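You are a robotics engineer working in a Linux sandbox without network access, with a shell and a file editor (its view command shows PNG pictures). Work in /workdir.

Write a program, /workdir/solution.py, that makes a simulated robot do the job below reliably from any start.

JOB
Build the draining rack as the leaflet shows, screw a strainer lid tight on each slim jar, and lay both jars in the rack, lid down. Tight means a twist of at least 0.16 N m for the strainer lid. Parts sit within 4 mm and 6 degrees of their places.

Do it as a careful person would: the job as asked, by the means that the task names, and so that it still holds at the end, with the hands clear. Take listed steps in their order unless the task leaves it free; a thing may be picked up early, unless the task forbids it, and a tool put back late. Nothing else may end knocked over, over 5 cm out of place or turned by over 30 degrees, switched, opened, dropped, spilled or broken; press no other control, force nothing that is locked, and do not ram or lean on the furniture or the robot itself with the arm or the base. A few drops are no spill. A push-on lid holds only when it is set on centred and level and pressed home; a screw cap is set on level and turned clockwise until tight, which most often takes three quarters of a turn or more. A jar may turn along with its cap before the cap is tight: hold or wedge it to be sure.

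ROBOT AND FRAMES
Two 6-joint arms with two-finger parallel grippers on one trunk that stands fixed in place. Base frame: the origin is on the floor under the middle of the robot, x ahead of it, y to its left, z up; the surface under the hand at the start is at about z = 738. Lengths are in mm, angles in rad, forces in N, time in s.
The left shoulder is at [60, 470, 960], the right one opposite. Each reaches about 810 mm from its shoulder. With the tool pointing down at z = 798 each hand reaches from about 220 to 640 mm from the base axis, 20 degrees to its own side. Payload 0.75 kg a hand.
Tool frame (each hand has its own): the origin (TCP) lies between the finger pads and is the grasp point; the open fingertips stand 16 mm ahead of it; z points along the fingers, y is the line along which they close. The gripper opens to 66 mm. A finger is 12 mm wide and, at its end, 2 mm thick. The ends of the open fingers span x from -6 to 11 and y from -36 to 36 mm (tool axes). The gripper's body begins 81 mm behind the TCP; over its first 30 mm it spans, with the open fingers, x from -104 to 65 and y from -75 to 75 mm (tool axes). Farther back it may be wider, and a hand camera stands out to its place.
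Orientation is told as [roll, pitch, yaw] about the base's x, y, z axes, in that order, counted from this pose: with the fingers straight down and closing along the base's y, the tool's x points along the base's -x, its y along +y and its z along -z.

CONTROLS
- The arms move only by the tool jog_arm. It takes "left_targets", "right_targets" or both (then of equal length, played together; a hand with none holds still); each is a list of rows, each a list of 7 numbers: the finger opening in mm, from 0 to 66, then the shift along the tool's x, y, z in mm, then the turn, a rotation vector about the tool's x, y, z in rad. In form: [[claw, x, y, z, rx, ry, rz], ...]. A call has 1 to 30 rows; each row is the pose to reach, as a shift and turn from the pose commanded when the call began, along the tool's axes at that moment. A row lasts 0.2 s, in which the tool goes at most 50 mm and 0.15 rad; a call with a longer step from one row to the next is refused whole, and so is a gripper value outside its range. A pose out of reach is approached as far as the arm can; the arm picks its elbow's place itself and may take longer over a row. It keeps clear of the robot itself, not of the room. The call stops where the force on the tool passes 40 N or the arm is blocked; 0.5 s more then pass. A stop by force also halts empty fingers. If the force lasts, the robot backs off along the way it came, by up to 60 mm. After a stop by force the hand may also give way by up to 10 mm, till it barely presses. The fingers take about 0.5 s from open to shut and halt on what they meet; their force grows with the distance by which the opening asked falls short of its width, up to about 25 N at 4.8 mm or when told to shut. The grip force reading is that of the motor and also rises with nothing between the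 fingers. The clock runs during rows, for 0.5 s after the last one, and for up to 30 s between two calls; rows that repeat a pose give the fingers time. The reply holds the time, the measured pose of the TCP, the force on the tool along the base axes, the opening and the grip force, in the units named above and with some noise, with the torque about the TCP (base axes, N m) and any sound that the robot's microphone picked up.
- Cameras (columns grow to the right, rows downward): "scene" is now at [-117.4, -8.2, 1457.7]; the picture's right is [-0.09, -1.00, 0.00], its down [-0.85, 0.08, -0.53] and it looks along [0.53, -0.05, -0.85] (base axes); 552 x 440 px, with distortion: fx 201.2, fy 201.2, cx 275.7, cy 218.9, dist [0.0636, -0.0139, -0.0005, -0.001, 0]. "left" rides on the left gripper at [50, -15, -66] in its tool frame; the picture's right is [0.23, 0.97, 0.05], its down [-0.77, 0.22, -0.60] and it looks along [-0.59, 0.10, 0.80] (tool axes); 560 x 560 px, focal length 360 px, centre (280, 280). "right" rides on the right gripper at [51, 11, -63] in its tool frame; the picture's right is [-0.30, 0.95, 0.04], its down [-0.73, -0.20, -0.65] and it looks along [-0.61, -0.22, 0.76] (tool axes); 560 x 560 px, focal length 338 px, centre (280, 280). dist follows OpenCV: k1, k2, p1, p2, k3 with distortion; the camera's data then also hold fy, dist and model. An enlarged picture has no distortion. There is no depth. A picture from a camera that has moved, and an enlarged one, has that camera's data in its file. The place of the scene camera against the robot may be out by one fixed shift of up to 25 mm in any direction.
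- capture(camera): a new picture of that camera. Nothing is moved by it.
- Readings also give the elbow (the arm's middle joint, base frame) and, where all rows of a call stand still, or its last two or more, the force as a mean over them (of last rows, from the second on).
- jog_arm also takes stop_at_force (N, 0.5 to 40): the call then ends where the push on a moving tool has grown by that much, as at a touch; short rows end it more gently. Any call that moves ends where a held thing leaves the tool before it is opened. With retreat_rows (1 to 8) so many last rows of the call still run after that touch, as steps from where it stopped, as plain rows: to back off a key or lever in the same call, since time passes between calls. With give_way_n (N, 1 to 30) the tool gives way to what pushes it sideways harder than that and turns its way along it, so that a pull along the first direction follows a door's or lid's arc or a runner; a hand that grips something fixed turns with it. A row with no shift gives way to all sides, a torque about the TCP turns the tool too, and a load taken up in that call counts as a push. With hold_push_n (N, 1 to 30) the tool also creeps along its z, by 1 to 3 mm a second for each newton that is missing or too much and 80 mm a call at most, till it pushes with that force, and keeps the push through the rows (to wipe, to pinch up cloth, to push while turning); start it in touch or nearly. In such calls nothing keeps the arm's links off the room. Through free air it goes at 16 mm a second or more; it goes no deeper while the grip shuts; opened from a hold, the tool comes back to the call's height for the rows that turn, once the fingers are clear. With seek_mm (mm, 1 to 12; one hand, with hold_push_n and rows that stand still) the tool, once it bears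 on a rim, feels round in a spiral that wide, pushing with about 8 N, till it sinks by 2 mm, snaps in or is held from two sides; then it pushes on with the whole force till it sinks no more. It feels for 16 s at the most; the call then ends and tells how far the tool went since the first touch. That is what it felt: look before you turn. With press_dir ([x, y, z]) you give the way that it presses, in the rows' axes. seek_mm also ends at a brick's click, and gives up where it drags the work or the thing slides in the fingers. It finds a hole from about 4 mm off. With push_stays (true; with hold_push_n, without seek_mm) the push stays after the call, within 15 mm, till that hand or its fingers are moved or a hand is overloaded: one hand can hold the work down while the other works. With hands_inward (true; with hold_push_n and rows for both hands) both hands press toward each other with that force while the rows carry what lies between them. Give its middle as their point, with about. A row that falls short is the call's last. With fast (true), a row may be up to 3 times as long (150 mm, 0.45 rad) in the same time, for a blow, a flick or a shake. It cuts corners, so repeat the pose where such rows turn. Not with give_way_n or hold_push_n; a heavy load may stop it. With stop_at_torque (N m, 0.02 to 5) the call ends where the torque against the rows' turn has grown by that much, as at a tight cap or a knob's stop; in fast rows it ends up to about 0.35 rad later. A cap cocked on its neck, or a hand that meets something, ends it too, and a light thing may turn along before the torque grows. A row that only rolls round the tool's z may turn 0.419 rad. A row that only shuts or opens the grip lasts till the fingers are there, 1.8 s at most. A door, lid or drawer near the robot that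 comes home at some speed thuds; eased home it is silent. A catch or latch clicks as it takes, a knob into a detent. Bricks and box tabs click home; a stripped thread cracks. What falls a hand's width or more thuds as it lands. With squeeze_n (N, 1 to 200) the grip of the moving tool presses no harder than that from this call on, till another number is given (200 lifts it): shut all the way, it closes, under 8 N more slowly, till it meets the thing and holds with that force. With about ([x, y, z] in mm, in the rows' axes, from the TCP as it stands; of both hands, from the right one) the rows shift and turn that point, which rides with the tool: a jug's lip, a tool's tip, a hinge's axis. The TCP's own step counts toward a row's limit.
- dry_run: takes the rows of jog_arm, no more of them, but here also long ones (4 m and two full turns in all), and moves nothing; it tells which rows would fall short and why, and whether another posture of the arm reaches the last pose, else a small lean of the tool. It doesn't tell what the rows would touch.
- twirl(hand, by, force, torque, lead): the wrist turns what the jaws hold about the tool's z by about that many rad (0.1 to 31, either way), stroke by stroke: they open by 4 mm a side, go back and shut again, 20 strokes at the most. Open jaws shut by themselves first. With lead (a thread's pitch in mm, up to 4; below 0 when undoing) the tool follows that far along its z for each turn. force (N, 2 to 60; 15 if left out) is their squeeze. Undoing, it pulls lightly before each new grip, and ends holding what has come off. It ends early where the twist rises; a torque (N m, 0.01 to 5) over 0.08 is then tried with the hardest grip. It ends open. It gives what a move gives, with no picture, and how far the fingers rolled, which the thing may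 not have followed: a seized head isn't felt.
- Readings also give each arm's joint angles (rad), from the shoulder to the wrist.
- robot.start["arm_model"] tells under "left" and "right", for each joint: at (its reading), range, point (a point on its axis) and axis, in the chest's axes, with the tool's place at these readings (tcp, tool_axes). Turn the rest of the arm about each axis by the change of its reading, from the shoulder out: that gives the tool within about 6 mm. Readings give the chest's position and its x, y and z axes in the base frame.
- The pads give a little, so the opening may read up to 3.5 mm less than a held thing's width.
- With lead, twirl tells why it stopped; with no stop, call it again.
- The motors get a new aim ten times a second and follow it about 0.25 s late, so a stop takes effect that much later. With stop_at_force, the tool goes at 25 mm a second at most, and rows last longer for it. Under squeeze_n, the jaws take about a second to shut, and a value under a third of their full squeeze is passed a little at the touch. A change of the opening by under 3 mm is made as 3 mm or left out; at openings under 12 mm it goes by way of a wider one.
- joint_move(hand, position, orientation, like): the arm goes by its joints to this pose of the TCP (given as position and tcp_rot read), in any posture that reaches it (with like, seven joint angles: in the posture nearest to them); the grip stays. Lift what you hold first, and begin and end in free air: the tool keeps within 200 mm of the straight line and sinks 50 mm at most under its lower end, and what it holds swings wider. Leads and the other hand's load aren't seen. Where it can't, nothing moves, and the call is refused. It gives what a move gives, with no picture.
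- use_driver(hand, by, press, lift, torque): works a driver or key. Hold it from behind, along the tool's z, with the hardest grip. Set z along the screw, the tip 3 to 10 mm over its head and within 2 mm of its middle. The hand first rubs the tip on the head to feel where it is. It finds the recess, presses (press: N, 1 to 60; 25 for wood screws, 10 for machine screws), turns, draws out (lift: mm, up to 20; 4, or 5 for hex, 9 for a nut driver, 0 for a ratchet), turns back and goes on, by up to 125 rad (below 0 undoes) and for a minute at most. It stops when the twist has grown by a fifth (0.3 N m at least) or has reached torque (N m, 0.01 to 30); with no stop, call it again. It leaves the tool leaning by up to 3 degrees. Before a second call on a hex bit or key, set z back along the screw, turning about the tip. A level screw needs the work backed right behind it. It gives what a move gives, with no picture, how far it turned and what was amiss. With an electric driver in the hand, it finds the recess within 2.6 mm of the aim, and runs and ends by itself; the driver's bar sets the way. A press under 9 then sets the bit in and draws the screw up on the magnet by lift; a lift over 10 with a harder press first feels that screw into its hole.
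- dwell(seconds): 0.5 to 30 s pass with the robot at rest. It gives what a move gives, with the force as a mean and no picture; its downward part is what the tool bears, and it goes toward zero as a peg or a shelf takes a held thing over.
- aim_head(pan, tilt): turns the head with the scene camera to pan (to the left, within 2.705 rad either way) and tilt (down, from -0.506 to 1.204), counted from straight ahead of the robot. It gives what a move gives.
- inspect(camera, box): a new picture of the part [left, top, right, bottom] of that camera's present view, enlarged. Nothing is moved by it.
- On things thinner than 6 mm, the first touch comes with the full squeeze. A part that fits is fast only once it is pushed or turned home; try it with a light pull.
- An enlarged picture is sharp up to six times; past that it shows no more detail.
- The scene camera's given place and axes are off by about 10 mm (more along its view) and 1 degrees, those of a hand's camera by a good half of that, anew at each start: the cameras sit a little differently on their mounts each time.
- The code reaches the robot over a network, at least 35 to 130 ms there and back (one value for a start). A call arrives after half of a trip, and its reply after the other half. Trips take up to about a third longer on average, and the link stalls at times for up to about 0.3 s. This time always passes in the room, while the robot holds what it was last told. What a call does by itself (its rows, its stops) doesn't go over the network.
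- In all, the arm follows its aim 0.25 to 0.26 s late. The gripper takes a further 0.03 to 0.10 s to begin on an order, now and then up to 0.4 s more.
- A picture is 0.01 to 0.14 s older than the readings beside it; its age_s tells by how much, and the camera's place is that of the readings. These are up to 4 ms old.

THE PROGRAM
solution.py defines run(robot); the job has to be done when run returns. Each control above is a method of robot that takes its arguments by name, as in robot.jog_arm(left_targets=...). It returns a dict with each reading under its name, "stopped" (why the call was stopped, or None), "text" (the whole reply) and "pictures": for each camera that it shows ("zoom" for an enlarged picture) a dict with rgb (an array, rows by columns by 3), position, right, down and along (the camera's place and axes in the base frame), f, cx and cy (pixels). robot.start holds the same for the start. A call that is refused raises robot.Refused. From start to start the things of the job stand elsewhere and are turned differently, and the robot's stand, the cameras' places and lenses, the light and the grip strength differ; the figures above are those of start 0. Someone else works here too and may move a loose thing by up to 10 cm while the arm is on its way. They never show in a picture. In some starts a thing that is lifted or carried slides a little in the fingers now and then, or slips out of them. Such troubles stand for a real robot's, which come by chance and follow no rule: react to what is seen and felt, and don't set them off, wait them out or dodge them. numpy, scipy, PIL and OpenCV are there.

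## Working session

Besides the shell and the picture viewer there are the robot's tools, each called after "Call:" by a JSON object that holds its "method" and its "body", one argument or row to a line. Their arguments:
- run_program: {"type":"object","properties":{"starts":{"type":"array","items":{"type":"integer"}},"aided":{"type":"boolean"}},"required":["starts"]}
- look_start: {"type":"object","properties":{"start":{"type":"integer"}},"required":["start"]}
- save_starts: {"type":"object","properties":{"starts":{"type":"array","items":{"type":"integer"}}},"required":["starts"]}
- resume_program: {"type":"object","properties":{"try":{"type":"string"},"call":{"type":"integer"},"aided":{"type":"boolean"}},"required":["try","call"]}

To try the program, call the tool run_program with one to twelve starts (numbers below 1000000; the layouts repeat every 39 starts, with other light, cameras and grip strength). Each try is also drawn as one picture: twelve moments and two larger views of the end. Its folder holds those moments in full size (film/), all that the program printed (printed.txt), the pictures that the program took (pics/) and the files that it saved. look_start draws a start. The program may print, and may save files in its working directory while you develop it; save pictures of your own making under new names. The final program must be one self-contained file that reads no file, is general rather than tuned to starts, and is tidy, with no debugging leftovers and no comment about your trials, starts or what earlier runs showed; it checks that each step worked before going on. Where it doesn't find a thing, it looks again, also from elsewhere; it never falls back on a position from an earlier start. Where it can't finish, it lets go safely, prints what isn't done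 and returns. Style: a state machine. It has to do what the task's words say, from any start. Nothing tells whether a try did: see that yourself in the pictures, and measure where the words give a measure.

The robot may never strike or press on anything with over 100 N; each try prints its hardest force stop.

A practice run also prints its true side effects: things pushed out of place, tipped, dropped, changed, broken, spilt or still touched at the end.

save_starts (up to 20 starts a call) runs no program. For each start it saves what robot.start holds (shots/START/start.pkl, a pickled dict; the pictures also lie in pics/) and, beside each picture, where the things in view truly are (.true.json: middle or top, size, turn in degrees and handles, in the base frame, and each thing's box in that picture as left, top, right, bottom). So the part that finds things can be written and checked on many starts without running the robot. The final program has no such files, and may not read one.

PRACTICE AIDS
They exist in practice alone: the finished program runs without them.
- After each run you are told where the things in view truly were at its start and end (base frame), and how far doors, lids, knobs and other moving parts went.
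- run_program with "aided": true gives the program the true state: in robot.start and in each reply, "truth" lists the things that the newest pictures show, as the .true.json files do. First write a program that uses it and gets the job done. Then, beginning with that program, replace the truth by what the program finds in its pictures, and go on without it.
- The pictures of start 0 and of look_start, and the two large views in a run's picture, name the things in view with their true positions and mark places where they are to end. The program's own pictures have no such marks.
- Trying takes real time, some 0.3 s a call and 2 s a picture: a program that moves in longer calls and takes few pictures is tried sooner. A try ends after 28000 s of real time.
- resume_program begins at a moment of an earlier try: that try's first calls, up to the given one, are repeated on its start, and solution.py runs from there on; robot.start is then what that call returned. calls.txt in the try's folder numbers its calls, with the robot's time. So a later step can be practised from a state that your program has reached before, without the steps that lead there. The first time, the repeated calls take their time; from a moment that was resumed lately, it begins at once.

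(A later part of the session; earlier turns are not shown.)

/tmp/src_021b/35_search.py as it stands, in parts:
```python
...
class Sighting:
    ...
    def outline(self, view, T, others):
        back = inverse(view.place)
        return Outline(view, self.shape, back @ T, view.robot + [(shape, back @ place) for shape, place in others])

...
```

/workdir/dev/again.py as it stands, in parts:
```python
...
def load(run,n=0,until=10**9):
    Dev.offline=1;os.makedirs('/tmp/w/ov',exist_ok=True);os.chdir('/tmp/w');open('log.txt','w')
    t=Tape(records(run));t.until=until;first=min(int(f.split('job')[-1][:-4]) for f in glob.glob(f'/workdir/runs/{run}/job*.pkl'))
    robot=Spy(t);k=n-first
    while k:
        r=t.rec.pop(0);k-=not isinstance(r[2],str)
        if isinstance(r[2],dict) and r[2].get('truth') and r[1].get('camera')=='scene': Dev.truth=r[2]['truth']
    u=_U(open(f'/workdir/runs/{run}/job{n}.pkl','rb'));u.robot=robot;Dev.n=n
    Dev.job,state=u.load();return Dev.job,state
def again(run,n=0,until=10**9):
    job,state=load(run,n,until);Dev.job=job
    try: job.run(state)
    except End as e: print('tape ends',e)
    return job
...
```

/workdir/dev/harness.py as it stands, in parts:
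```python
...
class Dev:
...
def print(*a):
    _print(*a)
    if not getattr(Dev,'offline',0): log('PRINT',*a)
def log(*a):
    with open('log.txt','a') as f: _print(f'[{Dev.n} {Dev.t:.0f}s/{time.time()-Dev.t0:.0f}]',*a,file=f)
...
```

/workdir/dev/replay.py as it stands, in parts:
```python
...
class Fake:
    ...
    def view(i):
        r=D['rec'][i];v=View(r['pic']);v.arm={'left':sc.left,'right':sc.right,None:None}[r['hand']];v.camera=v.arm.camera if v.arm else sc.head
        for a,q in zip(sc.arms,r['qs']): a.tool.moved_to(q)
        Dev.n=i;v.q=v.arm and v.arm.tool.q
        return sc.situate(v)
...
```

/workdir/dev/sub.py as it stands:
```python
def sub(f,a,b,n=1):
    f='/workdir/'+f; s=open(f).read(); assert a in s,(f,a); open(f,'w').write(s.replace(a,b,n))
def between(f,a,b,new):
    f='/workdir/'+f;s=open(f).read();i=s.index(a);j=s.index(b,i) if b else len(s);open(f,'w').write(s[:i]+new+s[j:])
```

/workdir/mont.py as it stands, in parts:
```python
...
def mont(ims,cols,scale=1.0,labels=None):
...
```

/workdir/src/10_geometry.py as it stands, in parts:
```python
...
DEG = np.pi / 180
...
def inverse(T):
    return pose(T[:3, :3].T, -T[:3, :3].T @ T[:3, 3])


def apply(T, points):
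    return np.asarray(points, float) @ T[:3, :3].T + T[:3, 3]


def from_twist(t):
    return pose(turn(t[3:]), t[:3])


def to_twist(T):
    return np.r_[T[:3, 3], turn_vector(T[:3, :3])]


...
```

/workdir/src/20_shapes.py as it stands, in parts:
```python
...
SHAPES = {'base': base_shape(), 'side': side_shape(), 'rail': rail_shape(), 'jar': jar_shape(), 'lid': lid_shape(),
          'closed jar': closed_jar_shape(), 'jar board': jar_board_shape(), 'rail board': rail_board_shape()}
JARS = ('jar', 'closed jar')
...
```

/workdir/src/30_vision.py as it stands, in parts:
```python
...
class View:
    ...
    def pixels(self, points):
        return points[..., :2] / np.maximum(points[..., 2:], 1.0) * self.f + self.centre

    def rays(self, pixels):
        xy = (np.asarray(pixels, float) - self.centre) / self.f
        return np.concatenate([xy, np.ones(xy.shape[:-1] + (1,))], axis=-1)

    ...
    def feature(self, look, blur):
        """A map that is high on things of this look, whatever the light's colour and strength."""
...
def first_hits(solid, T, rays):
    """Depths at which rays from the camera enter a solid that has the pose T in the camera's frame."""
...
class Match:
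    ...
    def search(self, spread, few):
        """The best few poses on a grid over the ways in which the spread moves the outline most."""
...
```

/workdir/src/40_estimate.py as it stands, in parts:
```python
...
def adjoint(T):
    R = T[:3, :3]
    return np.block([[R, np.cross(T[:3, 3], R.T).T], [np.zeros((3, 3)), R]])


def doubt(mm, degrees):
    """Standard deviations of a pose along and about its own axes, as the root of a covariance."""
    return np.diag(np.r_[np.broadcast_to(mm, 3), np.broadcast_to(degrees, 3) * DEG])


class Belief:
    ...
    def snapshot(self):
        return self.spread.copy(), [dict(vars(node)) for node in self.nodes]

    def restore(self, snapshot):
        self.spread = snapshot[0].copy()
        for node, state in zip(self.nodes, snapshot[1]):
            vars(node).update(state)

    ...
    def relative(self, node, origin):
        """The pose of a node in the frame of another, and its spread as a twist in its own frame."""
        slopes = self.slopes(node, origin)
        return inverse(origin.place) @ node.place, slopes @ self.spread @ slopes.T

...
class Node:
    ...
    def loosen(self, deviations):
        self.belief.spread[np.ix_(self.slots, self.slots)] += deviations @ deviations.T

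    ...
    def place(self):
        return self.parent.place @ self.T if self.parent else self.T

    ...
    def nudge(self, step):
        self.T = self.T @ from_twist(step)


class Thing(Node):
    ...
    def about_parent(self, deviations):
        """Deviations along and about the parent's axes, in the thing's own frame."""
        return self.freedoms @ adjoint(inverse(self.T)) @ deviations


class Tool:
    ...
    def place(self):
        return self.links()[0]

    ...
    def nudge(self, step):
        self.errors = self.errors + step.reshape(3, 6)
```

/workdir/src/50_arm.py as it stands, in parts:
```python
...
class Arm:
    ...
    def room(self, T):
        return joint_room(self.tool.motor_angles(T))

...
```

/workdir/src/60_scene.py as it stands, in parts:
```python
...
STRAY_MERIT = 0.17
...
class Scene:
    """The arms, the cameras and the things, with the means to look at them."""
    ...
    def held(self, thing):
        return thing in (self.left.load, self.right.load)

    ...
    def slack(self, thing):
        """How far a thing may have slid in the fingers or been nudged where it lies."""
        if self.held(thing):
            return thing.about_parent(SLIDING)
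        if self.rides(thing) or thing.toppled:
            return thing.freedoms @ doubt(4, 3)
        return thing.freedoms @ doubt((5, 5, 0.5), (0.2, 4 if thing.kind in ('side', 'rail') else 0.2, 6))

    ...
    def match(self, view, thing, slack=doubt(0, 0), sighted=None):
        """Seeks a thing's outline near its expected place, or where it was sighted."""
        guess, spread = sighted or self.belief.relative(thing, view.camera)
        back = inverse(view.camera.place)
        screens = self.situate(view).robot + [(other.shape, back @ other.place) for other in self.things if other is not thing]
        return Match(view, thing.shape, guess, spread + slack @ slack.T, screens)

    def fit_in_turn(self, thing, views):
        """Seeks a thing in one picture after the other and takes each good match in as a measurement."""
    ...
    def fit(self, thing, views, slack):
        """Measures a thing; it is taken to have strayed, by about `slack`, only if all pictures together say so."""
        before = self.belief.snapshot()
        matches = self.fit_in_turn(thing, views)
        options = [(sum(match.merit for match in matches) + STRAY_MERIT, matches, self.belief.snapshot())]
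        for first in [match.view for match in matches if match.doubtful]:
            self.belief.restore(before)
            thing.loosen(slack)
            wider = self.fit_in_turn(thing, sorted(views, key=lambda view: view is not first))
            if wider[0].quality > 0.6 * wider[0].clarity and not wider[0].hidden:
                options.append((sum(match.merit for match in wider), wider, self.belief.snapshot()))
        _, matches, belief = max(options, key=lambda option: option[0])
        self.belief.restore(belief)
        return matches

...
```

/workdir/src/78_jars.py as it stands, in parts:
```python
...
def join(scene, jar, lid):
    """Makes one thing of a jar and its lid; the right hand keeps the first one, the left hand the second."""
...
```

View /tmp/m.png

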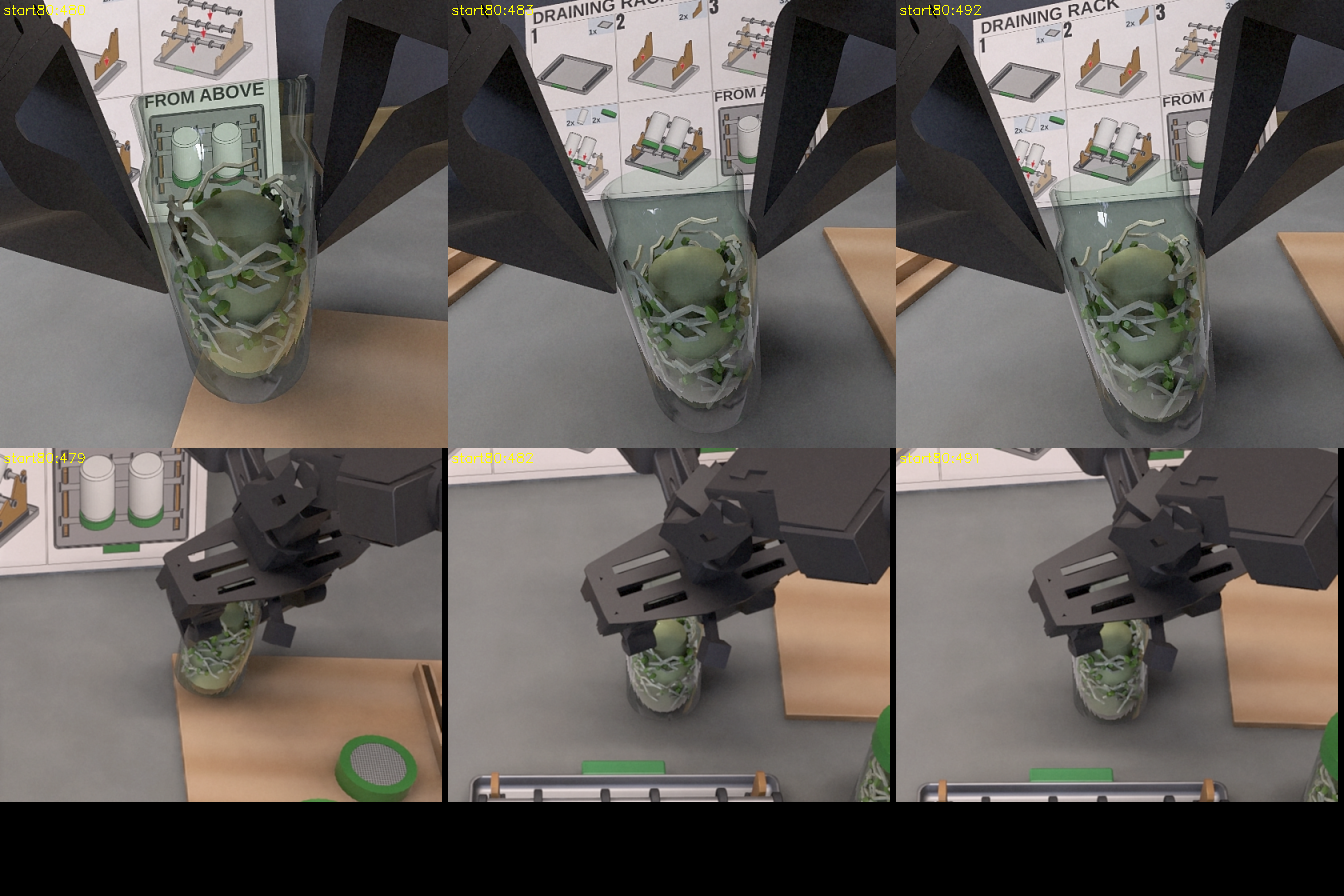

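```bash
cd /workdir && cat > dev/t_slide.py <<'E'
"""t_slide.py run statecall piccall: landscape of the held load's fit"""
from again import *
run,n,until=sys.argv[1],int(sys.argv[2]),int(sys.argv[3])
job,state=load(run,n,until);sc=job.scene
_fit=Scene.fit
class Got(BaseException): pass
def fit(s,thing,views,slack):
    if Dev.n>=until: raise Got(thing,views,slack)
    return _fit(s,thing,views,slack)
Scene.fit=fit
try: job.run(state)
except Got as g: thing,views,slack=g.args
Scene.fit=_fit
if __name__=='__main__':
    rng=np.random.default_rng(0);out=[]
    g=[sc.belief.relative(thing,v.camera)[0] for v in views]
    sm=slack/5
    for i in range(250):
        tw=slack@rng.normal(size=6)*1.3
        m=sc.match(views[-1],thing,sighted=(g[-1]@from_twist(tw),sm@sm.T+doubt(.5,(1,1,0))**2))
        out.append((m.quality,to_twist(inverse(g[-1])@m.T),m))
    out.sort(key=lambda x:-x[0])
    for q,t,m in out[:12]: print('%.2f'%q,np.r_[t[:3],t[3:]/DEG].round(1),{l:round(float(m.support[m.outline.looks==l].mean()),2) for l in set(m.outline.looks)}, (lambda u:np.r_[u[:3],u[3:]/DEG].round(1))(adjoint(thing.T)@t))
    from mont import mont
    ims=[]
    for q,t,m in out[:3]:
        im=np.ascontiguousarray((255*(m.view.rgb[:,:,::-1]/255)**.7).astype(np.uint8))
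        for p,s in zip(m.view.pixels(apply(m.T,m.outline.points)),m.support): cv2.circle(im,tuple(int(x) for x in p),1,(0,255,255) if s>.5 else (0,0,255),-1)
        ims.append(im)
    for look in ('glass','core','sprouts'):
        f=views[-1].feature(look,1.5 if look!='sprouts' else 6);lo,hi=np.percentile(f,(2,98));ims.append(cv2.cvtColor((np.clip((f-lo)/(hi-lo),0,1)*255).astype(np.uint8),cv2.COLOR_GRAY2BGR))
    cv2.imwrite('/tmp/m.png',mont(ims,3,.8,['']*6))
E
grep -n "COLOUR_AXES" -A3 src/20_shapes.py | head; time ./py dev/t_slide.py 030_start80 480 483
```

```text
3:COLOUR_AXES = {'green': (-0.6, 1.0, -0.4), 'mesh': (0.6, -1.0, 0.4), 'orange': (1.2, -0.4, -0.8),
4-               'wood': (0.7, 0.3, -1.0), 'steel': (-0.6, 0.0, 1.1), 'glass': (-2.6, 1.2, -0.4),
5-               'core': (-0.5, 2.2, -1.0)}
6-
0.47 [13.4  6.7 -3.7 -1.6  6.2 -0. ] {np.str_('core'): 0.09, np.str_('glass'): 0.53} [-19.3  -0.4  11.   -1.    6.3   0.4]
0.46 [ 8.6  3.2 -4.  -2.9  7.3 -0. ] {np.str_('core'): 0.05, np.str_('glass'): 0.52} [-15.3  -1.    9.7  -0.3   7.8   0.1]
0.45 [ 3.8  0.5 -2.1 -0.5  2.  -0. ] {np.str_('core'): 0.16, np.str_('glass'): 0.49} [-4.8 -1.5  3.9 -0.4  2.   0.2]
0.44 [16.6  6.2 -3.4  0.5 -0.8  0. ] {np.str_('core'): 0.03, np.str_('glass'): 0.5} [-14.5  -1.2   8.9  -0.1  -0.9   0. ]
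0.44 [-1.7 -3.4 -1.9 -0.2  1.8 -0. ] {np.str_('core'): 0.17, np.str_('glass'): 0.48} [ 1.6 -3.   1.4 -0.5  1.7  0.2]
0.43 [ 3.4  0.4 -2.  -0.5  2.  -0. ] {np.str_('core'): 0.15, np.str_('glass'): 0.48} [-4.5 -1.4  3.8 -0.3  2.   0.1]
0.43 [-1.7 -3.8 -2.1 -1.   3.1 -0.1] {np.str_('core'): 0.14, np.str_('glass'): 0.48} [ 0.3 -3.2  2.1 -0.3  3.2  0.2]
0.43 [ 3.4  0.5 -2.  -0.4  2.1 -0. ] {np.str_('core'): 0.17, np.str_('glass'): 0.47} [-4.5 -1.5  3.7 -0.5  2.1  0.2]
0.42 [ 12.2   1.6 -27.   -0.1  -9.9  -0. ] {np.str_('core'): 0.32, np.str_('glass'): 0.44} [ 7.3  1.  26.1  3.8 -9.  -1.3]
0.41 [ 6.3  2.6 -3.8 -2.8  7.3 -0. ] {np.str_('core'): 0.08, np.str_('glass'): 0.46} [-13.1  -0.7   8.7  -0.4   7.8   0.1]
0.41 [10.5  3.4 -3.2  0.8 -0.7  0. ] {np.str_('core'): 0.16, np.str_('glass'): 0.45} [-8.2 -1.5  6.4 -0.4 -1.   0.1]
0.41 [-2.4 -2.7 -2.3 -0.5  3.8 -0. ] {np.str_('core'): 0.09, np.str_('glass'): 0.46} [ 0.1 -2.7  2.4 -1.1  3.7  0.4]
real	0m31.410s
user	0m30.491s
sys	0m0.930s
```

View /tmp/m.png

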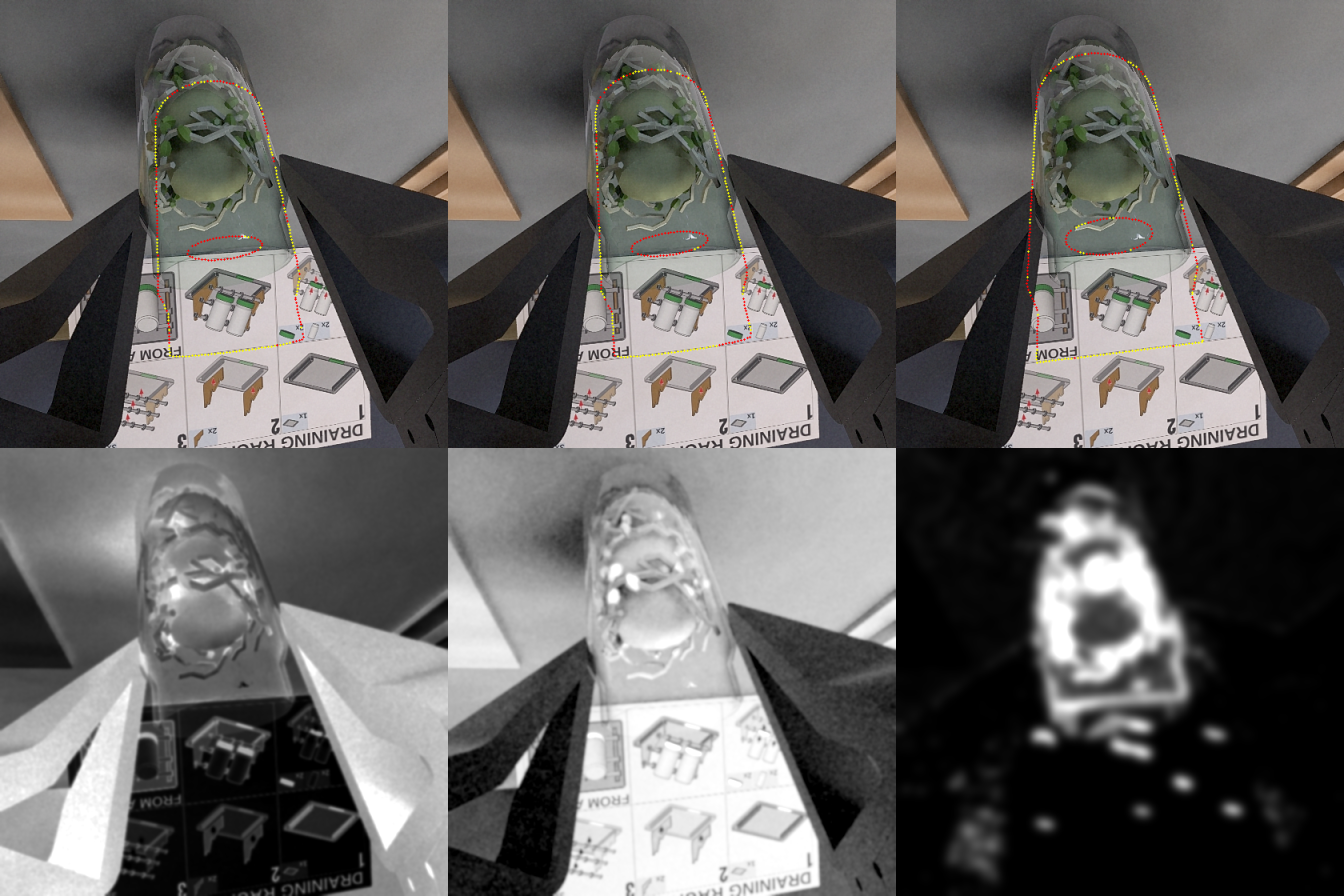

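```bash
cd /workdir && head -20 src/10_geometry.py; grep -l "SLID jar\|UNSURE jar\|REFUTED jar" runs/0[123]*/log.txt | while read f; do d=$(basename $(dirname $f)); [ -f runs/$d/rec.pkl ] && awk -v d=$d '/STATE/{s=$3; c=$1} /(SLID|UNSURE|REFUTED) (closed )?jar/{print d, c, s, $0}' $f; done | cut -c1-150 | head -60
```

```text
from collections import Counter, namedtuple
from itertools import product, repeat

import cv2
import numpy as np
from scipy.sparse import csr_matrix
from scipy.sparse.csgraph import dijkstra
from scipy.spatial import ConvexHull
from scipy.spatial.transform import Rotation

# ---------------------------------------------------------------- geometry

EX, EY, EZ = np.eye(3)
DOWN = np.diag([-1.0, 1.0, -1.0])
DEG = np.pi / 180


def rot_x(a):
    c, s = np.cos(a), np.sin(a)
    return np.array([[1.0, 0, 0], [0, c, -s], [0, s, c]])
020_start0 [401 STATE [404 522s/724] REFUTED jar right
020_start0 [410 STATE [416 536s/742] REFUTED jar scene
020_start1 [385 STATE [387 520s/729] SLID jar [-0.9 -4.6 -5.  -7.9  7.   0.3]
020_start1 [490 STATE [504 719s/1008] SLID jar [-4.1  2.7 -5.1 -0.1  0.2  0.1]
020_start1 [490 STATE [505 719s/1009] SLID jar [ 1.9 -1.9 -3.4  0.4  0.6 -0.8]
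020_start1 [600 STATE [607 904s/1269] REFUTED closed jar left
020_start1 [600 STATE [610 908s/1275] SLID closed jar [-1.1  6.8  9.   2.  -2.1 -0.3]
020_start1 [600 STATE [611 908s/1276] REFUTED closed jar left
020_start1 [600 STATE [613 912s/1281] SLID closed jar [-2.7 -8.2 -9.8 -5.8  2.  -0. ]
020_start1 [600 STATE [619 917s/1295] REFUTED closed jar left
020_start1 [712 STATE [727 1054s/1468] SLID closed jar [-0.  -1.9  0.5 -3.8 -2.9  0.4]
020_start1 [712 STATE [728 1054s/1469] SLID closed jar [-6.  10.   9.9  4.5  3.5 -0. ]
020_start10 [613 STATE [616 842s/1119] REFUTED jar right
020_start10 [613 STATE [617 842s/1119] REFUTED jar left
020_start10 [622 STATE [628 856s/1131] REFUTED jar scene
020_start10 [785 STATE [789 1109s/1453] SLID closed jar [-0.2  1.7  0.4  4.8 -0.8  1.2]
020_start11 [534 STATE [536 721s/1015] REFUTED jar scene
020_start2 [335 STATE [348 439s/625] SLID jar [ -3.6   0.6 -11.2  -0.6  -0.3  -0.1]
020_start2 [356 STATE [361 450s/640] REFUTED jar scene
020_start2 [402 STATE [407 501s/711] REFUTED jar scene
020_start2 [402 STATE [414 516s/727] REFUTED jar right
020_start2 [402 STATE [421 530s/741] REFUTED jar right
020_start2 [402 STATE [428 544s/757] REFUTED jar right
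020_start2 [402 STATE [435 560s/773] REFUTED jar right
020_start2 [402 STATE [442 575s/789] REFUTED jar right
020_start2 [492 STATE [497 679s/885] REFUTED jar scene
020_start2 [492 STATE [504 694s/898] REFUTED jar right
020_start2 [492 STATE [511 708s/910] REFUTED jar right
020_start2 [492 STATE [518 722s/923] REFUTED jar right
020_start2 [492 STATE [525 738s/937] REFUTED jar right
020_start2 [492 STATE [532 752s/950] REFUTED jar right
020_start2 [582 STATE [587 856s/1042] REFUTED jar scene
020_start2 [582 STATE [594 870s/1055] REFUTED jar right
020_start2 [582 STATE [601 885s/1068] REFUTED jar right
020_start2 [582 STATE [608 899s/1081] REFUTED jar right
020_start2 [582 STATE [615 915s/1095] REFUTED jar right
020_start2 [582 STATE [622 930s/1108] REFUTED jar right
020_start2 [672 STATE [677 1033s/1194] REFUTED jar scene
020_start2 [672 STATE [684 1048s/1207] REFUTED jar right
020_start2 [672 STATE [691 1062s/1219] REFUTED jar right
020_start2 [672 STATE [698 1076s/1233] REFUTED jar right
020_start2 [672 STATE [705 1092s/1248] REFUTED jar right
020_start2 [672 STATE [712 1107s/1262] REFUTED jar right
020_start2 [762 STATE [767 1211s/1349] REFUTED jar scene
020_start2 [762 STATE [774 1225s/1361] REFUTED jar right
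020_start2 [762 STATE [781 1239s/1373] REFUTED jar right
020_start2 [762 STATE [788 1253s/1385] REFUTED jar right
020_start2 [762 STATE [795 1269s/1399] REFUTED jar right
020_start2 [762 STATE [802 1284s/1412] REFUTED jar right
020_start2 [852 STATE [857 1388s/1493] REFUTED jar scene
020_start2 [852 STATE [864 1403s/1504] REFUTED jar right
020_start2 [852 STATE [871 1417s/1515] REFUTED jar right
020_start2 [852 STATE [878 1431s/1527] REFUTED jar right
020_start2 [852 STATE [885 1447s/1540] REFUTED jar right
020_start2 [852 STATE [892 1462s/1552] REFUTED jar right
020_start2 [942 STATE [947 1566s/1632] REFUTED jar scene
020_start2 [942 STATE [954 1580s/1644] REFUTED jar right
020_start2 [942 STATE [961 1594s/1655] REFUTED jar right
020_start2 [942 STATE [968 1609s/1668] REFUTED jar right
020_start2 [942 STATE [975 1624s/1680] REFUTED jar right
```

```bash
cd /workdir && for f in runs/02[2348]*/log.txt; do d=$(basename $(dirname $f)); [ -f runs/$d/rec.pkl ] && awk -v d=$d '/STATE/{s=$4; c=$1} /(SLID|UNSURE|REFUTED) (closed )?jar/{if(s!="check" && s!="search") print d, c, s, $1,$3,$4,$5,$6,$7,$8,$9,$10,$11,$12,$13,$14}' $f; done | cut -c1-130 | head -50
```

```text
022_start0 [862 stand_jar [865 SLID jar [ -1. -0.4 -16. 0.1 -0.1 -0. ]  
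022_start0 [979 take_jar [996 SLID jar [ 4. -2.2 1.2 -1.2 -2.7 -0.2]   
022_start0 [1019 take_jar [1033 SLID jar [ 2.6 -2.1 0.5 -3.1 -3.2 -0.2]   
022_start3 [674 hold_jar [679 REFUTED jar [('r', 323, 0.1), ('l', 188, 0.07)]    
022_start3 [865 stand_jar [868 SLID jar [ -6. -1.1 -24.9 -0.4 3.6 -0. ]  
023_start10 [584 stand_jar [587 UNSURE jar [('s', 53, 0.49), ('r', 390, 0.28)]    
023_start11 [637 take_jar [650 SLID jar [ 3.1 2.3 0.4 2.4 -3.6 -0. ]  
023_start11 [662 stand_jar [665 REFUTED jar [('s', 50, 0.3), ('r', 394, 0.25)]    
023_start11 [662 stand_jar [665 SLID jar [-11. -4.3 -17.8 3.3 -0.8 0. ]   
023_start11 [662 stand_jar [665 UNSURE jar [('s', 73, 0.5), ('r', 335, 0.27)]    
023_start11 [845 take_jar [860 SLID jar [ 3.2 0.6 0.7 1.6 -5.2 0. ]  
023_start8 [562 hold_jar [566 UNSURE jar [('r', 53, 0.51), ('l', 213, 0.26)]    
023_start8 [562 hold_jar [570 REFUTED jar [('r', 53, 0.51), ('l', 203, 0.23)]    
023_start9 [768 stand_jar [771 SLID jar [ 4.3 4.1 -15.9 2.3 -2.4 -0. ]  
024_start39 [652 lay_jar [659 SLID closed jar [-0.3 -6.8 -1. -3.8 0.3 -0. ]  
024_start40 [432 hold_jar [436 REFUTED jar [('r', 319, 0.15), ('l', 173, 0.31)]    
024_start44 [413 hold_jar [417 REFUTED jar [('r', 322, 0.08), ('l', 191, 0.28)]    
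024_start44 [438 take_jar [453 SLID jar [-4.5 -6.1 -1.6 -4.9 3.7 -0.1]    
024_start45 [356 stand_jar [360 SLID jar [-5.2 -3.9 28.9 -1. -0.4 0. ]   
024_start45 [366 take_jar [369 REFUTED jar [('s', 105, 0.18), ('r', 356, 0.06)]    
024_start47 [397 stand_jar [400 REFUTED jar [('s', 47, 0.33), ('r', 338, 0.24)]    
024_start47 [397 stand_jar [400 SLID jar [ 1.6 0.3 -34.4 0.5 -1.4 0. ]  
024_start47 [498 put_jar_aside [501 SLID closed jar [12.9 38.4 -2.8 19.5 -6.4 0.2]   
024_start47 [523 take_jar [539 SLID jar [-4.3 -1.9 -0.2 -1.2 2.5 0. ]   
024_start48 [374 take_jar [390 SLID jar [ -1.6 0.3 -11.7 0.6 0.5 0. ]  
028_start80 [478 stand_jar [481 SLID jar [-21.8 -8.3 1.4 2. -1.6 -0. ]   
028_start80 [478 stand_jar [481 UNSURE jar [('s', 70, 0.46), ('r', 386, 0.28)]    
028_start85 [368 hold_jar [372 REFUTED jar [('r', 320, 0.1), ('l', 239, 0.2)]    
028_start85 [512 take_jar [530 SLID jar [ -1.4 -0.4 -11.8 0.1 0.4 -0. ]  
```

```bash
cd /workdir && sed -n 20,97p src/10_geometry.py | grep -A8 "def from_twist\|def to_twist" ; cat > dev/t_marks.py <<'E'
from again import *
import time
SPROUTS=SHAPES['jar'][2]
class Marks:
    def __init__(self, view, T):
        grey=np.uint8(np.clip(110*(view.feature('sheen',0.8)/2-3.3),0,255))
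        keys, self.codes = cv2.SIFT_create(contrastThreshold=0.02).detectAndCompute(grey, None)
        self.T, self.rays = T, view.rays([key.pt for key in keys])
    def pose_in(self, later):
        depths = first_hits(SPROUTS, self.T, self.rays)
        pairs = [(m.queryIdx, m.trainIdx) for m, n in cv2.BFMatcher().knnMatch(self.codes, later.codes, k=2) if m.distance < 0.8 * n.distance and np.isfinite(depths[m.queryIdx])]
        self.note=(int(np.isfinite(depths).sum()),len(pairs))
        if len(pairs) < 8: return None
        old, new = np.transpose(pairs)
        ok, turn, move, inliers = cv2.solvePnPRansac(self.rays[old] * depths[old, None], later.rays[new, :2], np.eye(3), None, reprojectionError=0.012)
        if not ok: return None
        self.note+=(len(inliers),)
        return from_twist(np.r_[move, turn].ravel()) @ self.T
_fit=Scene.fit;last={}
def f6(u): return np.r_[u[:3],u[3:]/DEG].round(1)
def fit(s,thing,views,slack):
    mine=[v for v in views if v.arm and thing.kind in JARS]
    pre={v:inverse(v.camera.place)@thing.place for v in mine}
    r=_fit(s,thing,views,slack)
    for v in mine:
        t=time.time();m=Marks(v,inverse(v.camera.place)@thing.place)
        if v.arm.load is thing and v.arm in last and last[v.arm].view is not v:
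            T=last[v.arm].pose_in(m)
            print(Dev.n,Dev.state,v.arm.hand,last[v.arm].note,None if T is None else f6(to_twist(inverse(pre[v])@T)),'outline',f6(to_twist(inverse(pre[v])@m.T))[:5],'%.2f'%(time.time()-t))
        m.view=v;last[v.arm]=m
    return r
Scene.fit=fit
for a in sys.argv[1:]:
    run,n,u=a.split(':');print(run);last.clear();again(run,int(n),int(u))
E
for r in 024_start45 024_start47 023_start10 023_start11 023_start9 024_start39; do echo $r $(grep -E "STATE (take_jar|stand_jar|hold_jar|lay_jar)" runs/$r/log.txt | awk '{print $1,$4}' | tr -d '['); done; ./py dev/t_marks.py 030_start80:464:493 028_start80:464:482 024_start48:374:394 028_start85:512:535
```

```text
def from_twist(t):
    return pose(turn(t[3:]), t[:3])


def to_twist(T):
    return np.r_[T[:3, 3], turn_vector(T[:3, :3])]


def blend(A, B, share):
    return A @ from_twist(to_twist(inverse(A) @ B) * share)


def frame(origin, z, y):
024_start45 338 take_jar 356 stand_jar 366 take_jar 387 hold_jar 486 take_jar 500 stand_jar 509 hold_jar 652 hold_jar 723 lay_jar 766 lay_jar
024_start47 380 take_jar 397 stand_jar 406 hold_jar 523 take_jar 539 stand_jar 548 hold_jar 639 lay_jar 683 lay_jar
023_start10 563 take_jar 584 stand_jar 593 hold_jar
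023_start11 637 take_jar 650 stand_jar 662 stand_jar 671 hold_jar 741 hold_jar 845 take_jar 860 stand_jar 881 take_jar 895 stand_jar 904 hold_jar 999 lay_jar 1042 lay_jar 1081 lay_jar
023_start9 743 take_jar 758 stand_jar 768 stand_jar 777 hold_jar
024_start39 410 take_jar 424 stand_jar 434 hold_jar 535 take_jar 550 stand_jar 559 hold_jar 652 lay_jar 696 lay_jar
030_start80
480 take_jar right (452, 138, 128) [-0.1 -0.1  0.2  0.1  0.1 -0.1] outline [ 0.  -0.  -0.3  0.1  0.1] 0.14
483 stand_jar right (415, 9, 5) [ -6.4  -0.3 -26.   -0.3   8.5 -21.8] outline [ 0.2  0.1  0.1  0.  -0.1] 0.14
stand_jar: the jar is not where the hand should have it
492 stand_jar right (439, 87, 51) [-1.7 -0.1 -1.3 -0.5  2.3  1. ] outline [ 8.4  1.3  0.4 -6.6  9.4] 0.14
tape ends 493 jog_arm
028_start80
tape ends 469 jog_arm
024_start48Traceback (most recent call last):
  File "/workdir/dev/t_marks.py", line 34, in <module>
    run,n,u=a.split(':');print(run);last.clear();again(run,int(n),int(u))
                                                 ~~~~~^^^^^^^^^^^^^^^^^^^
  File "/workdir/dev/again.py", line 33, in again
    try: job.run(state)
         ~~~~~~~^^^^^^^
  File "/workdir/src/90_job.py", line 156, in run
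    state = self.step(state)
  File "/workdir/dev/harness.py", line 97, in step
    return _step(job,state)
  File "/workdir/src/90_job.py", line 151, in step
    return self.attempt(getattr(self, state))
           ~~~~~~~~~~~~^^^^^^^^^^^^^^^^^^^^^^
  File "/workdir/src/90_job.py", line 141, in attempt
    return action(*arguments)
  File "/workdir/src/90_job.py", line 106, in decide
    return 'take_lid' if stray_lids(scene) else 'hold_jar' if stationed(scene) else 'take_jar'
                         ~~~~~~~~~~^^^^^^^
  File "/workdir/src/78_jars.py", line 111, in stray_lids
    norm(lid.at[:2] - np.mean(STATIONS, axis=0)) < 110 or not scene.grip_options(scene.right, lid, turning_grips))]
                                                              ~~~~~~~~~~~~~~~~~~^^^^^^^^^^^^^^^^^^^^^^^^^^^^^^^^^
  File "/workdir/src/70_handling.py", line 61, in grip_options
    merit = grip.merit - 5 * sum(norm((T - failed) @ (0, 0, -50, 1)) < 15 for failed in self.tried)
                                                                                        ^^^^^^^^^^
AttributeError: 'Workplace' object has no attribute 'tried'
```

```bash
cd /workdir && sed -i 's|tw=slack@rng.normal(size=6)\*1.3|tw=slack@rng.normal(size=6)*.6+np.r_[-thing.place[2,:3]*rng.uniform(0,40),0,0,0]|' dev/t_slide.py && sed -i "s/Dev.job,state=u.load();return/Dev.job,state=u.load();Dev.job.scene.tried=getattr(Dev.job.scene,'tried',[]);return/" dev/again.py && ./py dev/t_slide.py 030_start80 480 483; for f in runs/02[348]*/log.txt runs/01[5-9]*/log.txt; do d=$(basename $(dirname $f)); awk -v d=$d '/STATE/{s=$4; c=$1} /SLID (side|rail|lid|closed)/{print d, s, $1,$4,$5,$6,$7,$8,$9,$10,$11,$12,$13,$14}' $f; done | python3 -c "
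import sys,re
for l in sys.stdin:
    v=[float(x) for x in l.split('[')[-1].split(']')[0].split()]
    if sum(x*x for x in v[:3])>64: print(l.strip())
" | head -50
```

```text
0.52 [ 10.9   3.  -29.2  -0.4  -2.8   0. ] {np.str_('glass'): 0.6, np.str_('core'): 0.12} [ 1.9  0.  30.4  1.4 -2.4 -0.5]
0.47 [ 10.2   3.4 -28.6   0.5  -3.6  -0. ] {np.str_('glass'): 0.53, np.str_('core'): 0.18} [ 3.2  0.1 29.2  1.  -3.5 -0.3]
0.46 [  3.8  -0.9 -27.3  -1.7  -0.3  -0. ] {np.str_('glass'): 0.48, np.str_('core'): 0.39} [ 6.  -0.4 26.9  1.6  0.4 -0.6]
0.46 [  9.1   3.2 -28.2  -0.1   0.4   0. ] {np.str_('glass'): 0.52, np.str_('core'): 0.14} [ 0.1 -0.7 29.9 -0.   0.4  0. ]
0.45 [  2.9  -1.1 -27.2  -2.    0.7   0. ] {np.str_('glass'): 0.45, np.str_('core'): 0.44} [ 5.8 -0.4 26.9  1.5  1.4 -0.6]
0.44 [ 10.    3.8 -32.6   0.4  -0.7  -0. ] {np.str_('glass'): 0.45, np.str_('core'): 0.38} [ 1.9 -0.6 34.  -0.1 -0.8  0. ]
0.44 [  9.8   3.3 -32.1   0.2  -0.9  -0. ] {np.str_('glass'): 0.44, np.str_('core'): 0.4} [ 2.2 -0.6 33.3  0.1 -0.9 -0. ]
0.43 [ -1.   -4.7 -25.7  -4.7   3.2   0. ] {np.str_('glass'): 0.43, np.str_('core'): 0.46} [ 6.5 -0.5 24.9  2.8  4.8 -1.1]
0.43 [  9.5   3.2 -27.7   2.1  -5.9  -0. ] {np.str_('glass'): 0.42, np.str_('core'): 0.5} [ 6.5 -0.3 27.1  0.5 -6.3 -0.1]
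0.43 [ 6.1  1.3 -2.6  0.4  1.1  0. ] {np.str_('glass'): 0.48, np.str_('core'): 0.13} [-5.8 -2.2  4.8 -0.8  0.9  0.3]
0.43 [ 4.6  0.7 -2.1 -0.3  1.6 -0. ] {np.str_('glass'): 0.47, np.str_('core'): 0.16} [-5.1 -1.7  4.1 -0.4  1.6  0.1]
0.43 [  3.4  -0.1 -27.2  -1.1  -0.3  -0. ] {np.str_('glass'): 0.43, np.str_('core'): 0.41} [ 6.2 -0.2 26.7  1.   0.2 -0.4]
023_start0 slot_side [151 side [ -4.2 15.1 -32.9 6.1 3.1 -0.4]
023_start0 slot_side [155 side [ 2.5 7.7 -10.3 7.3 -1.6 0. ]
023_start1 slot_side [149 side [ -0.9 -10.2 -28. 3.6 0.4 0.1]
023_start1 take_side [197 side [ 0.6 14.1 -26.4 6.5 -0.7 -0.5]
023_start10 slot_side [216 side [ -0.4 3.3 -24.7 5.3 0.1 -0.3]
023_start11 lay_rail [412 rail [ -1.9 0.1 -15.1 -0. 0.4 -0.1]
023_start11 put_down [631 lid [-3.9 -2.9 -9.4 -0.7 0.2 -0. ]
023_start6 take_side [238 side [-7.1 7.4 -2.7 4.3 2.2 -2.2]
023_start6 pass_on [242 side [-9.2 -2.2 2.3 -1.8 6.9 -0.9]
023_start6 pass_on [246 side [-24.5 -6.1 6.1 -1.9 21.9 12.3]
023_start8 slot_side [162 side [ -0.7 -4.1 -26.7 4.3 0.4 0.1]
023_start9 slot_side [169 side [ -0.8 1.6 -29.6 0.2 0.5 0.4]
023_start9 slot_side [177 side [-0.2 8.5 -1.8 5. 0.5 0.9]
023_start9 slot_side [185 side [ 0.1 13.7 -3. 8. -0.1 -0.6]
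023_start9 slot_side [189 side [ 0.6 10.9 -2.9 6.6 -0.5 0.2]
023_start9 slot_side [193 side [ 0.8 10.5 -2.9 6.3 -0.7 -1. ]
023_start9 slot_side [197 side [ 0.6 10.1 -2.7 6.1 -0.6 -0.5]
024_start39 take_side [140 side [ 0.9 0.4 -18.4 0.5 -0.7 -0.1]
024_start47 take_side [214 side [ -0.9 6.9 -19.4 6.8 0.3 -0.2]
024_start47 put_jar_aside [501 closed jar [12.9 38.4 -2.8 19.5 -6.4 0.2]awk: fatal: cannot open file `runs/01[5-9]*/log.txt' for reading: No such file or directory
```

View /tmp/m.png

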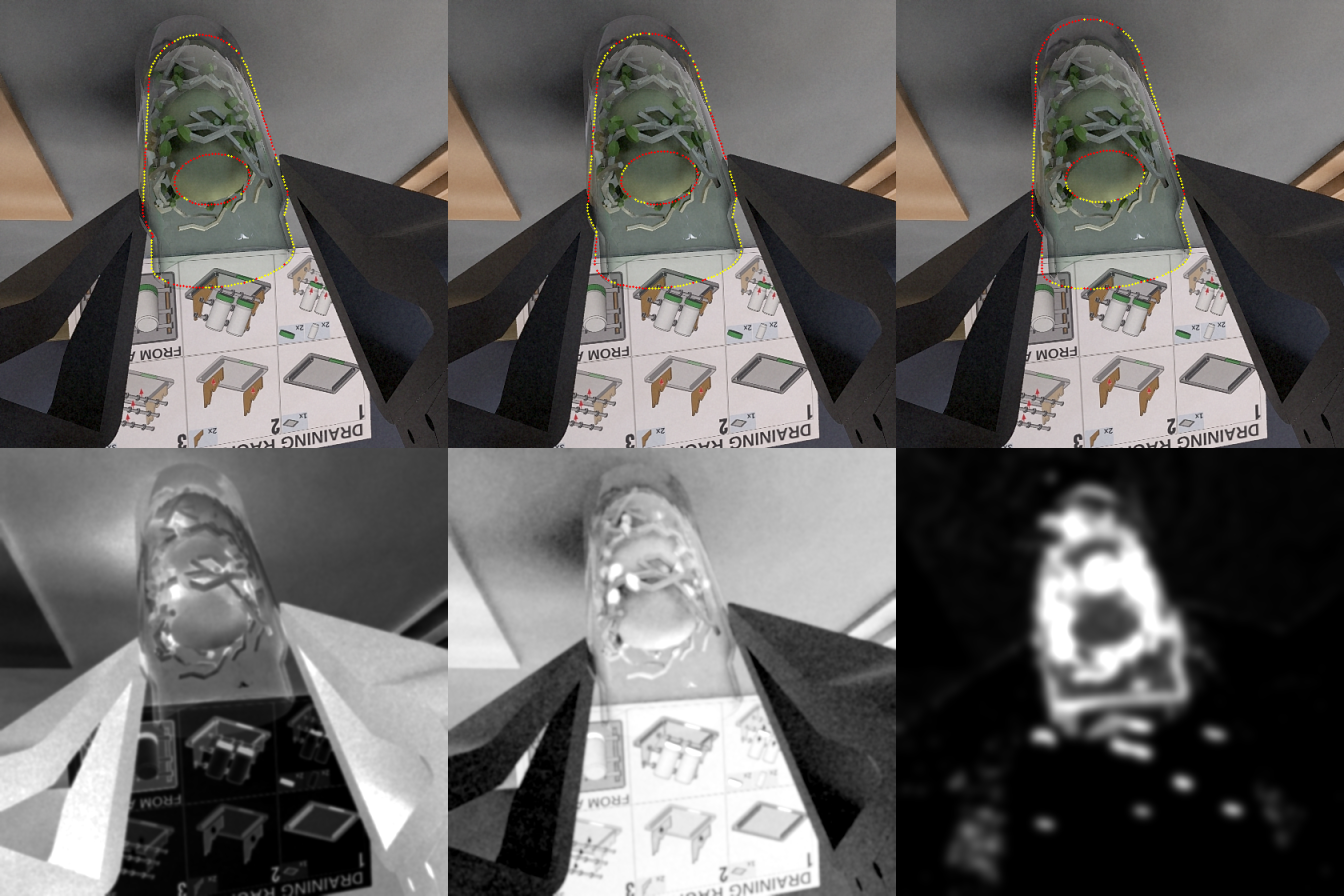

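```bash
cd /workdir && cat > /tmp/e.py <<'E'
from sub import sub, between
f='src/60_scene.py'
sub(f,'''        for first in [match.view for match in matches if match.doubtful]:
            self.belief.restore(before)
            thing.loosen(slack)
            wider = self.fit_in_turn(thing, sorted(views, key=lambda view: view is not first))
            if wider[0].quality > 0.6 * wider[0].clarity and not wider[0].hidden:
                options.append((sum(match.merit for match in wider), wider, self.belief.snapshot()))
''','''        strays = [(0, np.zeros(6), slack)]
        if self.held(thing):  # a load mostly slides downward
            down = thing.about_parent(np.r_[thing.parent.place[2, :3] * (-1, 0, -1), 0, 0, 0])
            strays += [(STRAY_MERIT / 2, way * down, np.c_[slack / 3, 5 * down]) for way in (12, 28)]
        for first, (merit, twist, deviations) in product([match.view for match in matches if match.doubtful], strays):
            self.belief.restore(before)
            thing.nudge(twist)
            thing.loosen(deviations)
            wider = self.fit_in_turn(thing, sorted(views, key=lambda view: view is not first))
            if wider[0].quality > 0.6 * wider[0].clarity and not wider[0].hidden:
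                options.append((sum(match.merit for match in wider) + merit, wider, self.belief.snapshot()))
''')
E
./py /tmp/e.py; cat > dev/t_slides.py <<'E'
"""t_slides.py run:state:call ... ; replays and prints slide lines"""
from again import *
import re,time
for a in sys.argv[1:]:
    run,n,u=a.split(':');t=time.time()
    job,state=load(run,int(n),int(u))
    try: job.run(state)
    except End as e: pass
    L=[l.strip() for l in open('/tmp/w/log.txt') if re.search(os.environ.get('P','SLID|UNSURE|REFUT|carried'),l)]
    print(a,'%.0fs'%(time.time()-t));print('\n'.join('   '+re.sub(r' +',' ',re.sub(r' \d+s/\d+','',l)) for l in L))
E
C="030_start80:480:483 028_start80:478:481 024_start45:356:360 024_start47:397:400 023_start10:584:587 023_start11:662:665 023_start9:768:771 022_start3:865:868 022_start0:862:865 024_start47:498:501"; ./py dev/t_slides.py $C
```

```text
030_start80:480:483 2s
   [482] carried jar [572.0, -197.0, 818.0] -> [463.0, -75.0, 800.0] -124.0 4
   [483] REFUTED jar [('s', 28, 0.42), ('r', 345, 0.15)]
   [483] SLID jar [ -0. -4.2 -26.5 -4.4 3. -0. ]
028_start80:478:481 2s
   [480] carried jar [574.0, -197.0, 817.0] -> [460.0, -79.0, 801.0] -107.0 8
   [481] SLID jar [-21.8 -8.3 1.4 2. -1.6 -0. ]
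   [481] UNSURE jar [('s', 70, 0.46), ('r', 386, 0.28)]
024_start45:356:360 3s
   [359] carried jar [593.0, -260.0, 810.0] -> [455.0, -60.0, 791.0] -168.0 6
   [360] SLID jar [-13.8 -8.4 -38.7 -3.4 5.3 -0. ]
024_start47:397:400 2s
   [399] carried jar [607.0, -202.0, 824.0] -> [457.0, -90.0, 804.0] -138.0 1
   [400] SLID jar [ -0.2 0.9 -34.3 0.8 -0.3 -0. ]
023_start10:584:587 3s
   [586] carried jar [582.0, -295.0, 830.0] -> [448.0, -74.0, 799.0] 27.0 0
   [587] SLID jar [ -2. -0.9 -14. -0.1 0.3 -0. ]
023_start11:662:665 2s
   [664] carried jar [452.0, -56.0, 799.0] -> [455.0, -54.0, 800.0] 177.0 3
   [665] SLID jar [ -4.4 -2.9 -20.2 -0.3 1.2 -0. ]
023_start9:768:771 2s
   [770] carried jar [452.0, -61.0, 790.0] -> [455.0, -58.0, 790.0] 134.0 1
   [771] SLID jar [ 7.3 3.6 -15.9 2. -4. -0. ]
022_start3:865:868 2s
   [867] carried jar [447.0, -79.0, 796.0] -> [453.0, -76.0, 797.0] 97.0 4
   [868] SLID jar [ -9.6 -5.1 -23.6 -3.1 6.1 -0. ]
022_start0:862:865 2s
   [864] carried jar [592.0, -212.0, 820.0] -> [449.0, -90.0, 792.0] -135.0 1
   [865] SLID jar [ -0.8 -0.3 -16.3 0.1 -0. -0. ]
024_start47:498:501 4s
   [500] carried jar [455.0, -90.0, 804.0] -> [381.0, -210.0, 809.0] -134.0 21
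   [500] carried lid [455.0, -90.0, 854.0] -> [370.0, -224.0, 855.0] 120.0 21
   [501] SLID closed jar [12.9 38.4 -2.8 19.5 -6.4 0.2]
```

```bash
cd /workdir && sed -n 126,148p src/20_shapes.py; cat > /tmp/t.py <<'E'
from again import *
job,state=load('030_start80',483);sc=job.scene;a=sc.right
print(state,a.load.at,sc.table.at,sc.room(a,a.place),a.load.place[:3,2])
job,state=load('030_start80',480);sc=job.scene;a=sc.right
print(state,a.load.at,sc.table.at,sc.room(a,a.place),a.load.place[:3,2])
E
./py /tmp/t.py; grep -n "def fit" -A16 dev/harness.py
```

```text
SHAPES = {'base': base_shape(), 'side': side_shape(), 'rail': rail_shape(), 'jar': jar_shape(), 'lid': lid_shape(),
          'closed jar': closed_jar_shape(), 'jar board': jar_board_shape(), 'rail board': rail_board_shape()}
JARS = ('jar', 'closed jar')
ROUND = JARS + ('lid',)
WIDTHS = {'side': 5.0, 'rail': 2 * ROD_RADIUS, 'jar': 2 * JAR_RADIUS, 'lid': 2 * LID_RADIUS, 'closed jar': 2 * JAR_RADIUS}
SPINES = {'side': EY + EZ, 'rail': EX, 'jar': EZ, 'lid': EZ, 'closed jar': EZ}  # the axes that a grip centres
WEIGHTS = {'side': 0.2, 'rail': 0.2, 'jar': 0.8, 'lid': 0.1, 'closed jar': 0.9}
FINGERS = {side: finger_shape(side) for side in (-1, 1)}
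HAND = [box((-30, 34), (-76, 76), (-108, -80), tone='dark'), box((35, 69), (-30, 30), (-90, -58), tone='camera'),
        box((-42, 32), (-32, 32), (-225, -108), tone='dark'), box((-114, -42), (-25, 25), (-160, -95), tone='dark')]
FOREARM = [box((-30, 30), (-35, 35), (-20, 320), tone='dark'), box((-25, 25), (-55, 55), (-20, 70), tone='dark')]
UPPER_ARM = [box((-25, 25), (-30, 30), (0, 240), tone='dark'), box((-25, 85), (-55, 55), (240, 330), tone='dark')]
PLATFORM = [box((-400, 182), (-620, 620), (772, 836), tone='dark')]
LEAFLET_ZONE = [Solid([(x, y, z) for y in (-350, 260) for x, z in ((700, 800), (810, 1020), (950, 1020), (950, 800))])]
HAZE = drum([(0, 120), (120, 120)], sides=12)  # round the last place of a thing that has gone missing
CLOUDS = {kind: cloud(shape, 9) for kind, shape in SHAPES.items()}
HULLS = {kind: Solid(np.vstack([solid.corners for solid in shape])) for kind, shape in SHAPES.items()}
FINGER_CLOUDS = {side: cloud(shape, 7) for side, shape in FINGERS.items()}
HAND_CLOUD, FOREARM_CLOUD = cloud(HAND, 16), cloud(FOREARM, 30)


recover [455.97 -79.18 773.64] [  0.     0.   743.75] 30.0 [-0.02 -0.01  1.  ]
decide [ 565.78 -202.3   762.89] [  0.     0.   743.75] 11.246592580599668 [0. 0. 1.]
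131:def fit(s,thing,views,slack):
132-    before=thing.T;m=_fit(s,thing,views,slack);d=tw(inverse(before)@thing.T)
133-    if norm(d[:3])>4 or norm(d[3:])>4: log('SLID' if s.held(thing) else 'SHIFTED',thing.kind,d.round(1))
134-    if not confirmed(m) or any(x.refuted for x in m): log('REFUTED' if refuted(m) else 'UNSURE',thing.kind,[(x.view.arm.hand[0] if x.view.arm else 's',len(x.outline),round(float(x.quality),2)) for x in m])
135-    return m
136-Scene.fit=fit
137-_close=Workplace.close_in
138-def close_in(s,arm,thing,grip,helper=None):
139-    log('GRIP',arm.hand,thing.kind,(thing.middle-s.table.at).round(),grip.T[:3,3].round(),'z',(thing.place@grip.T)[:3,2].round(1),'w %.0f m %.1f'%(grip.width,grip.merit));_close(s,arm,thing,grip,helper)
140-Workplace.close_in=close_in
141-_sightings=sightings
142-def sightings(views,kind,*a):
143-    r=_sightings(views,kind,*a)
144-    if a[-1]: log('FOUND',kind,*[f'{apply(s.T,HULLS[kind].centre).round()} tilt {np.arcsin(s.T[2,0])/DEG if kind=="rail" else np.arccos(np.clip(s.T[2,2],-1,1))/DEG:.0f} ev {s.evidence:.0f} sh {s.share:.2f}' for s in r])
145-    return r
```

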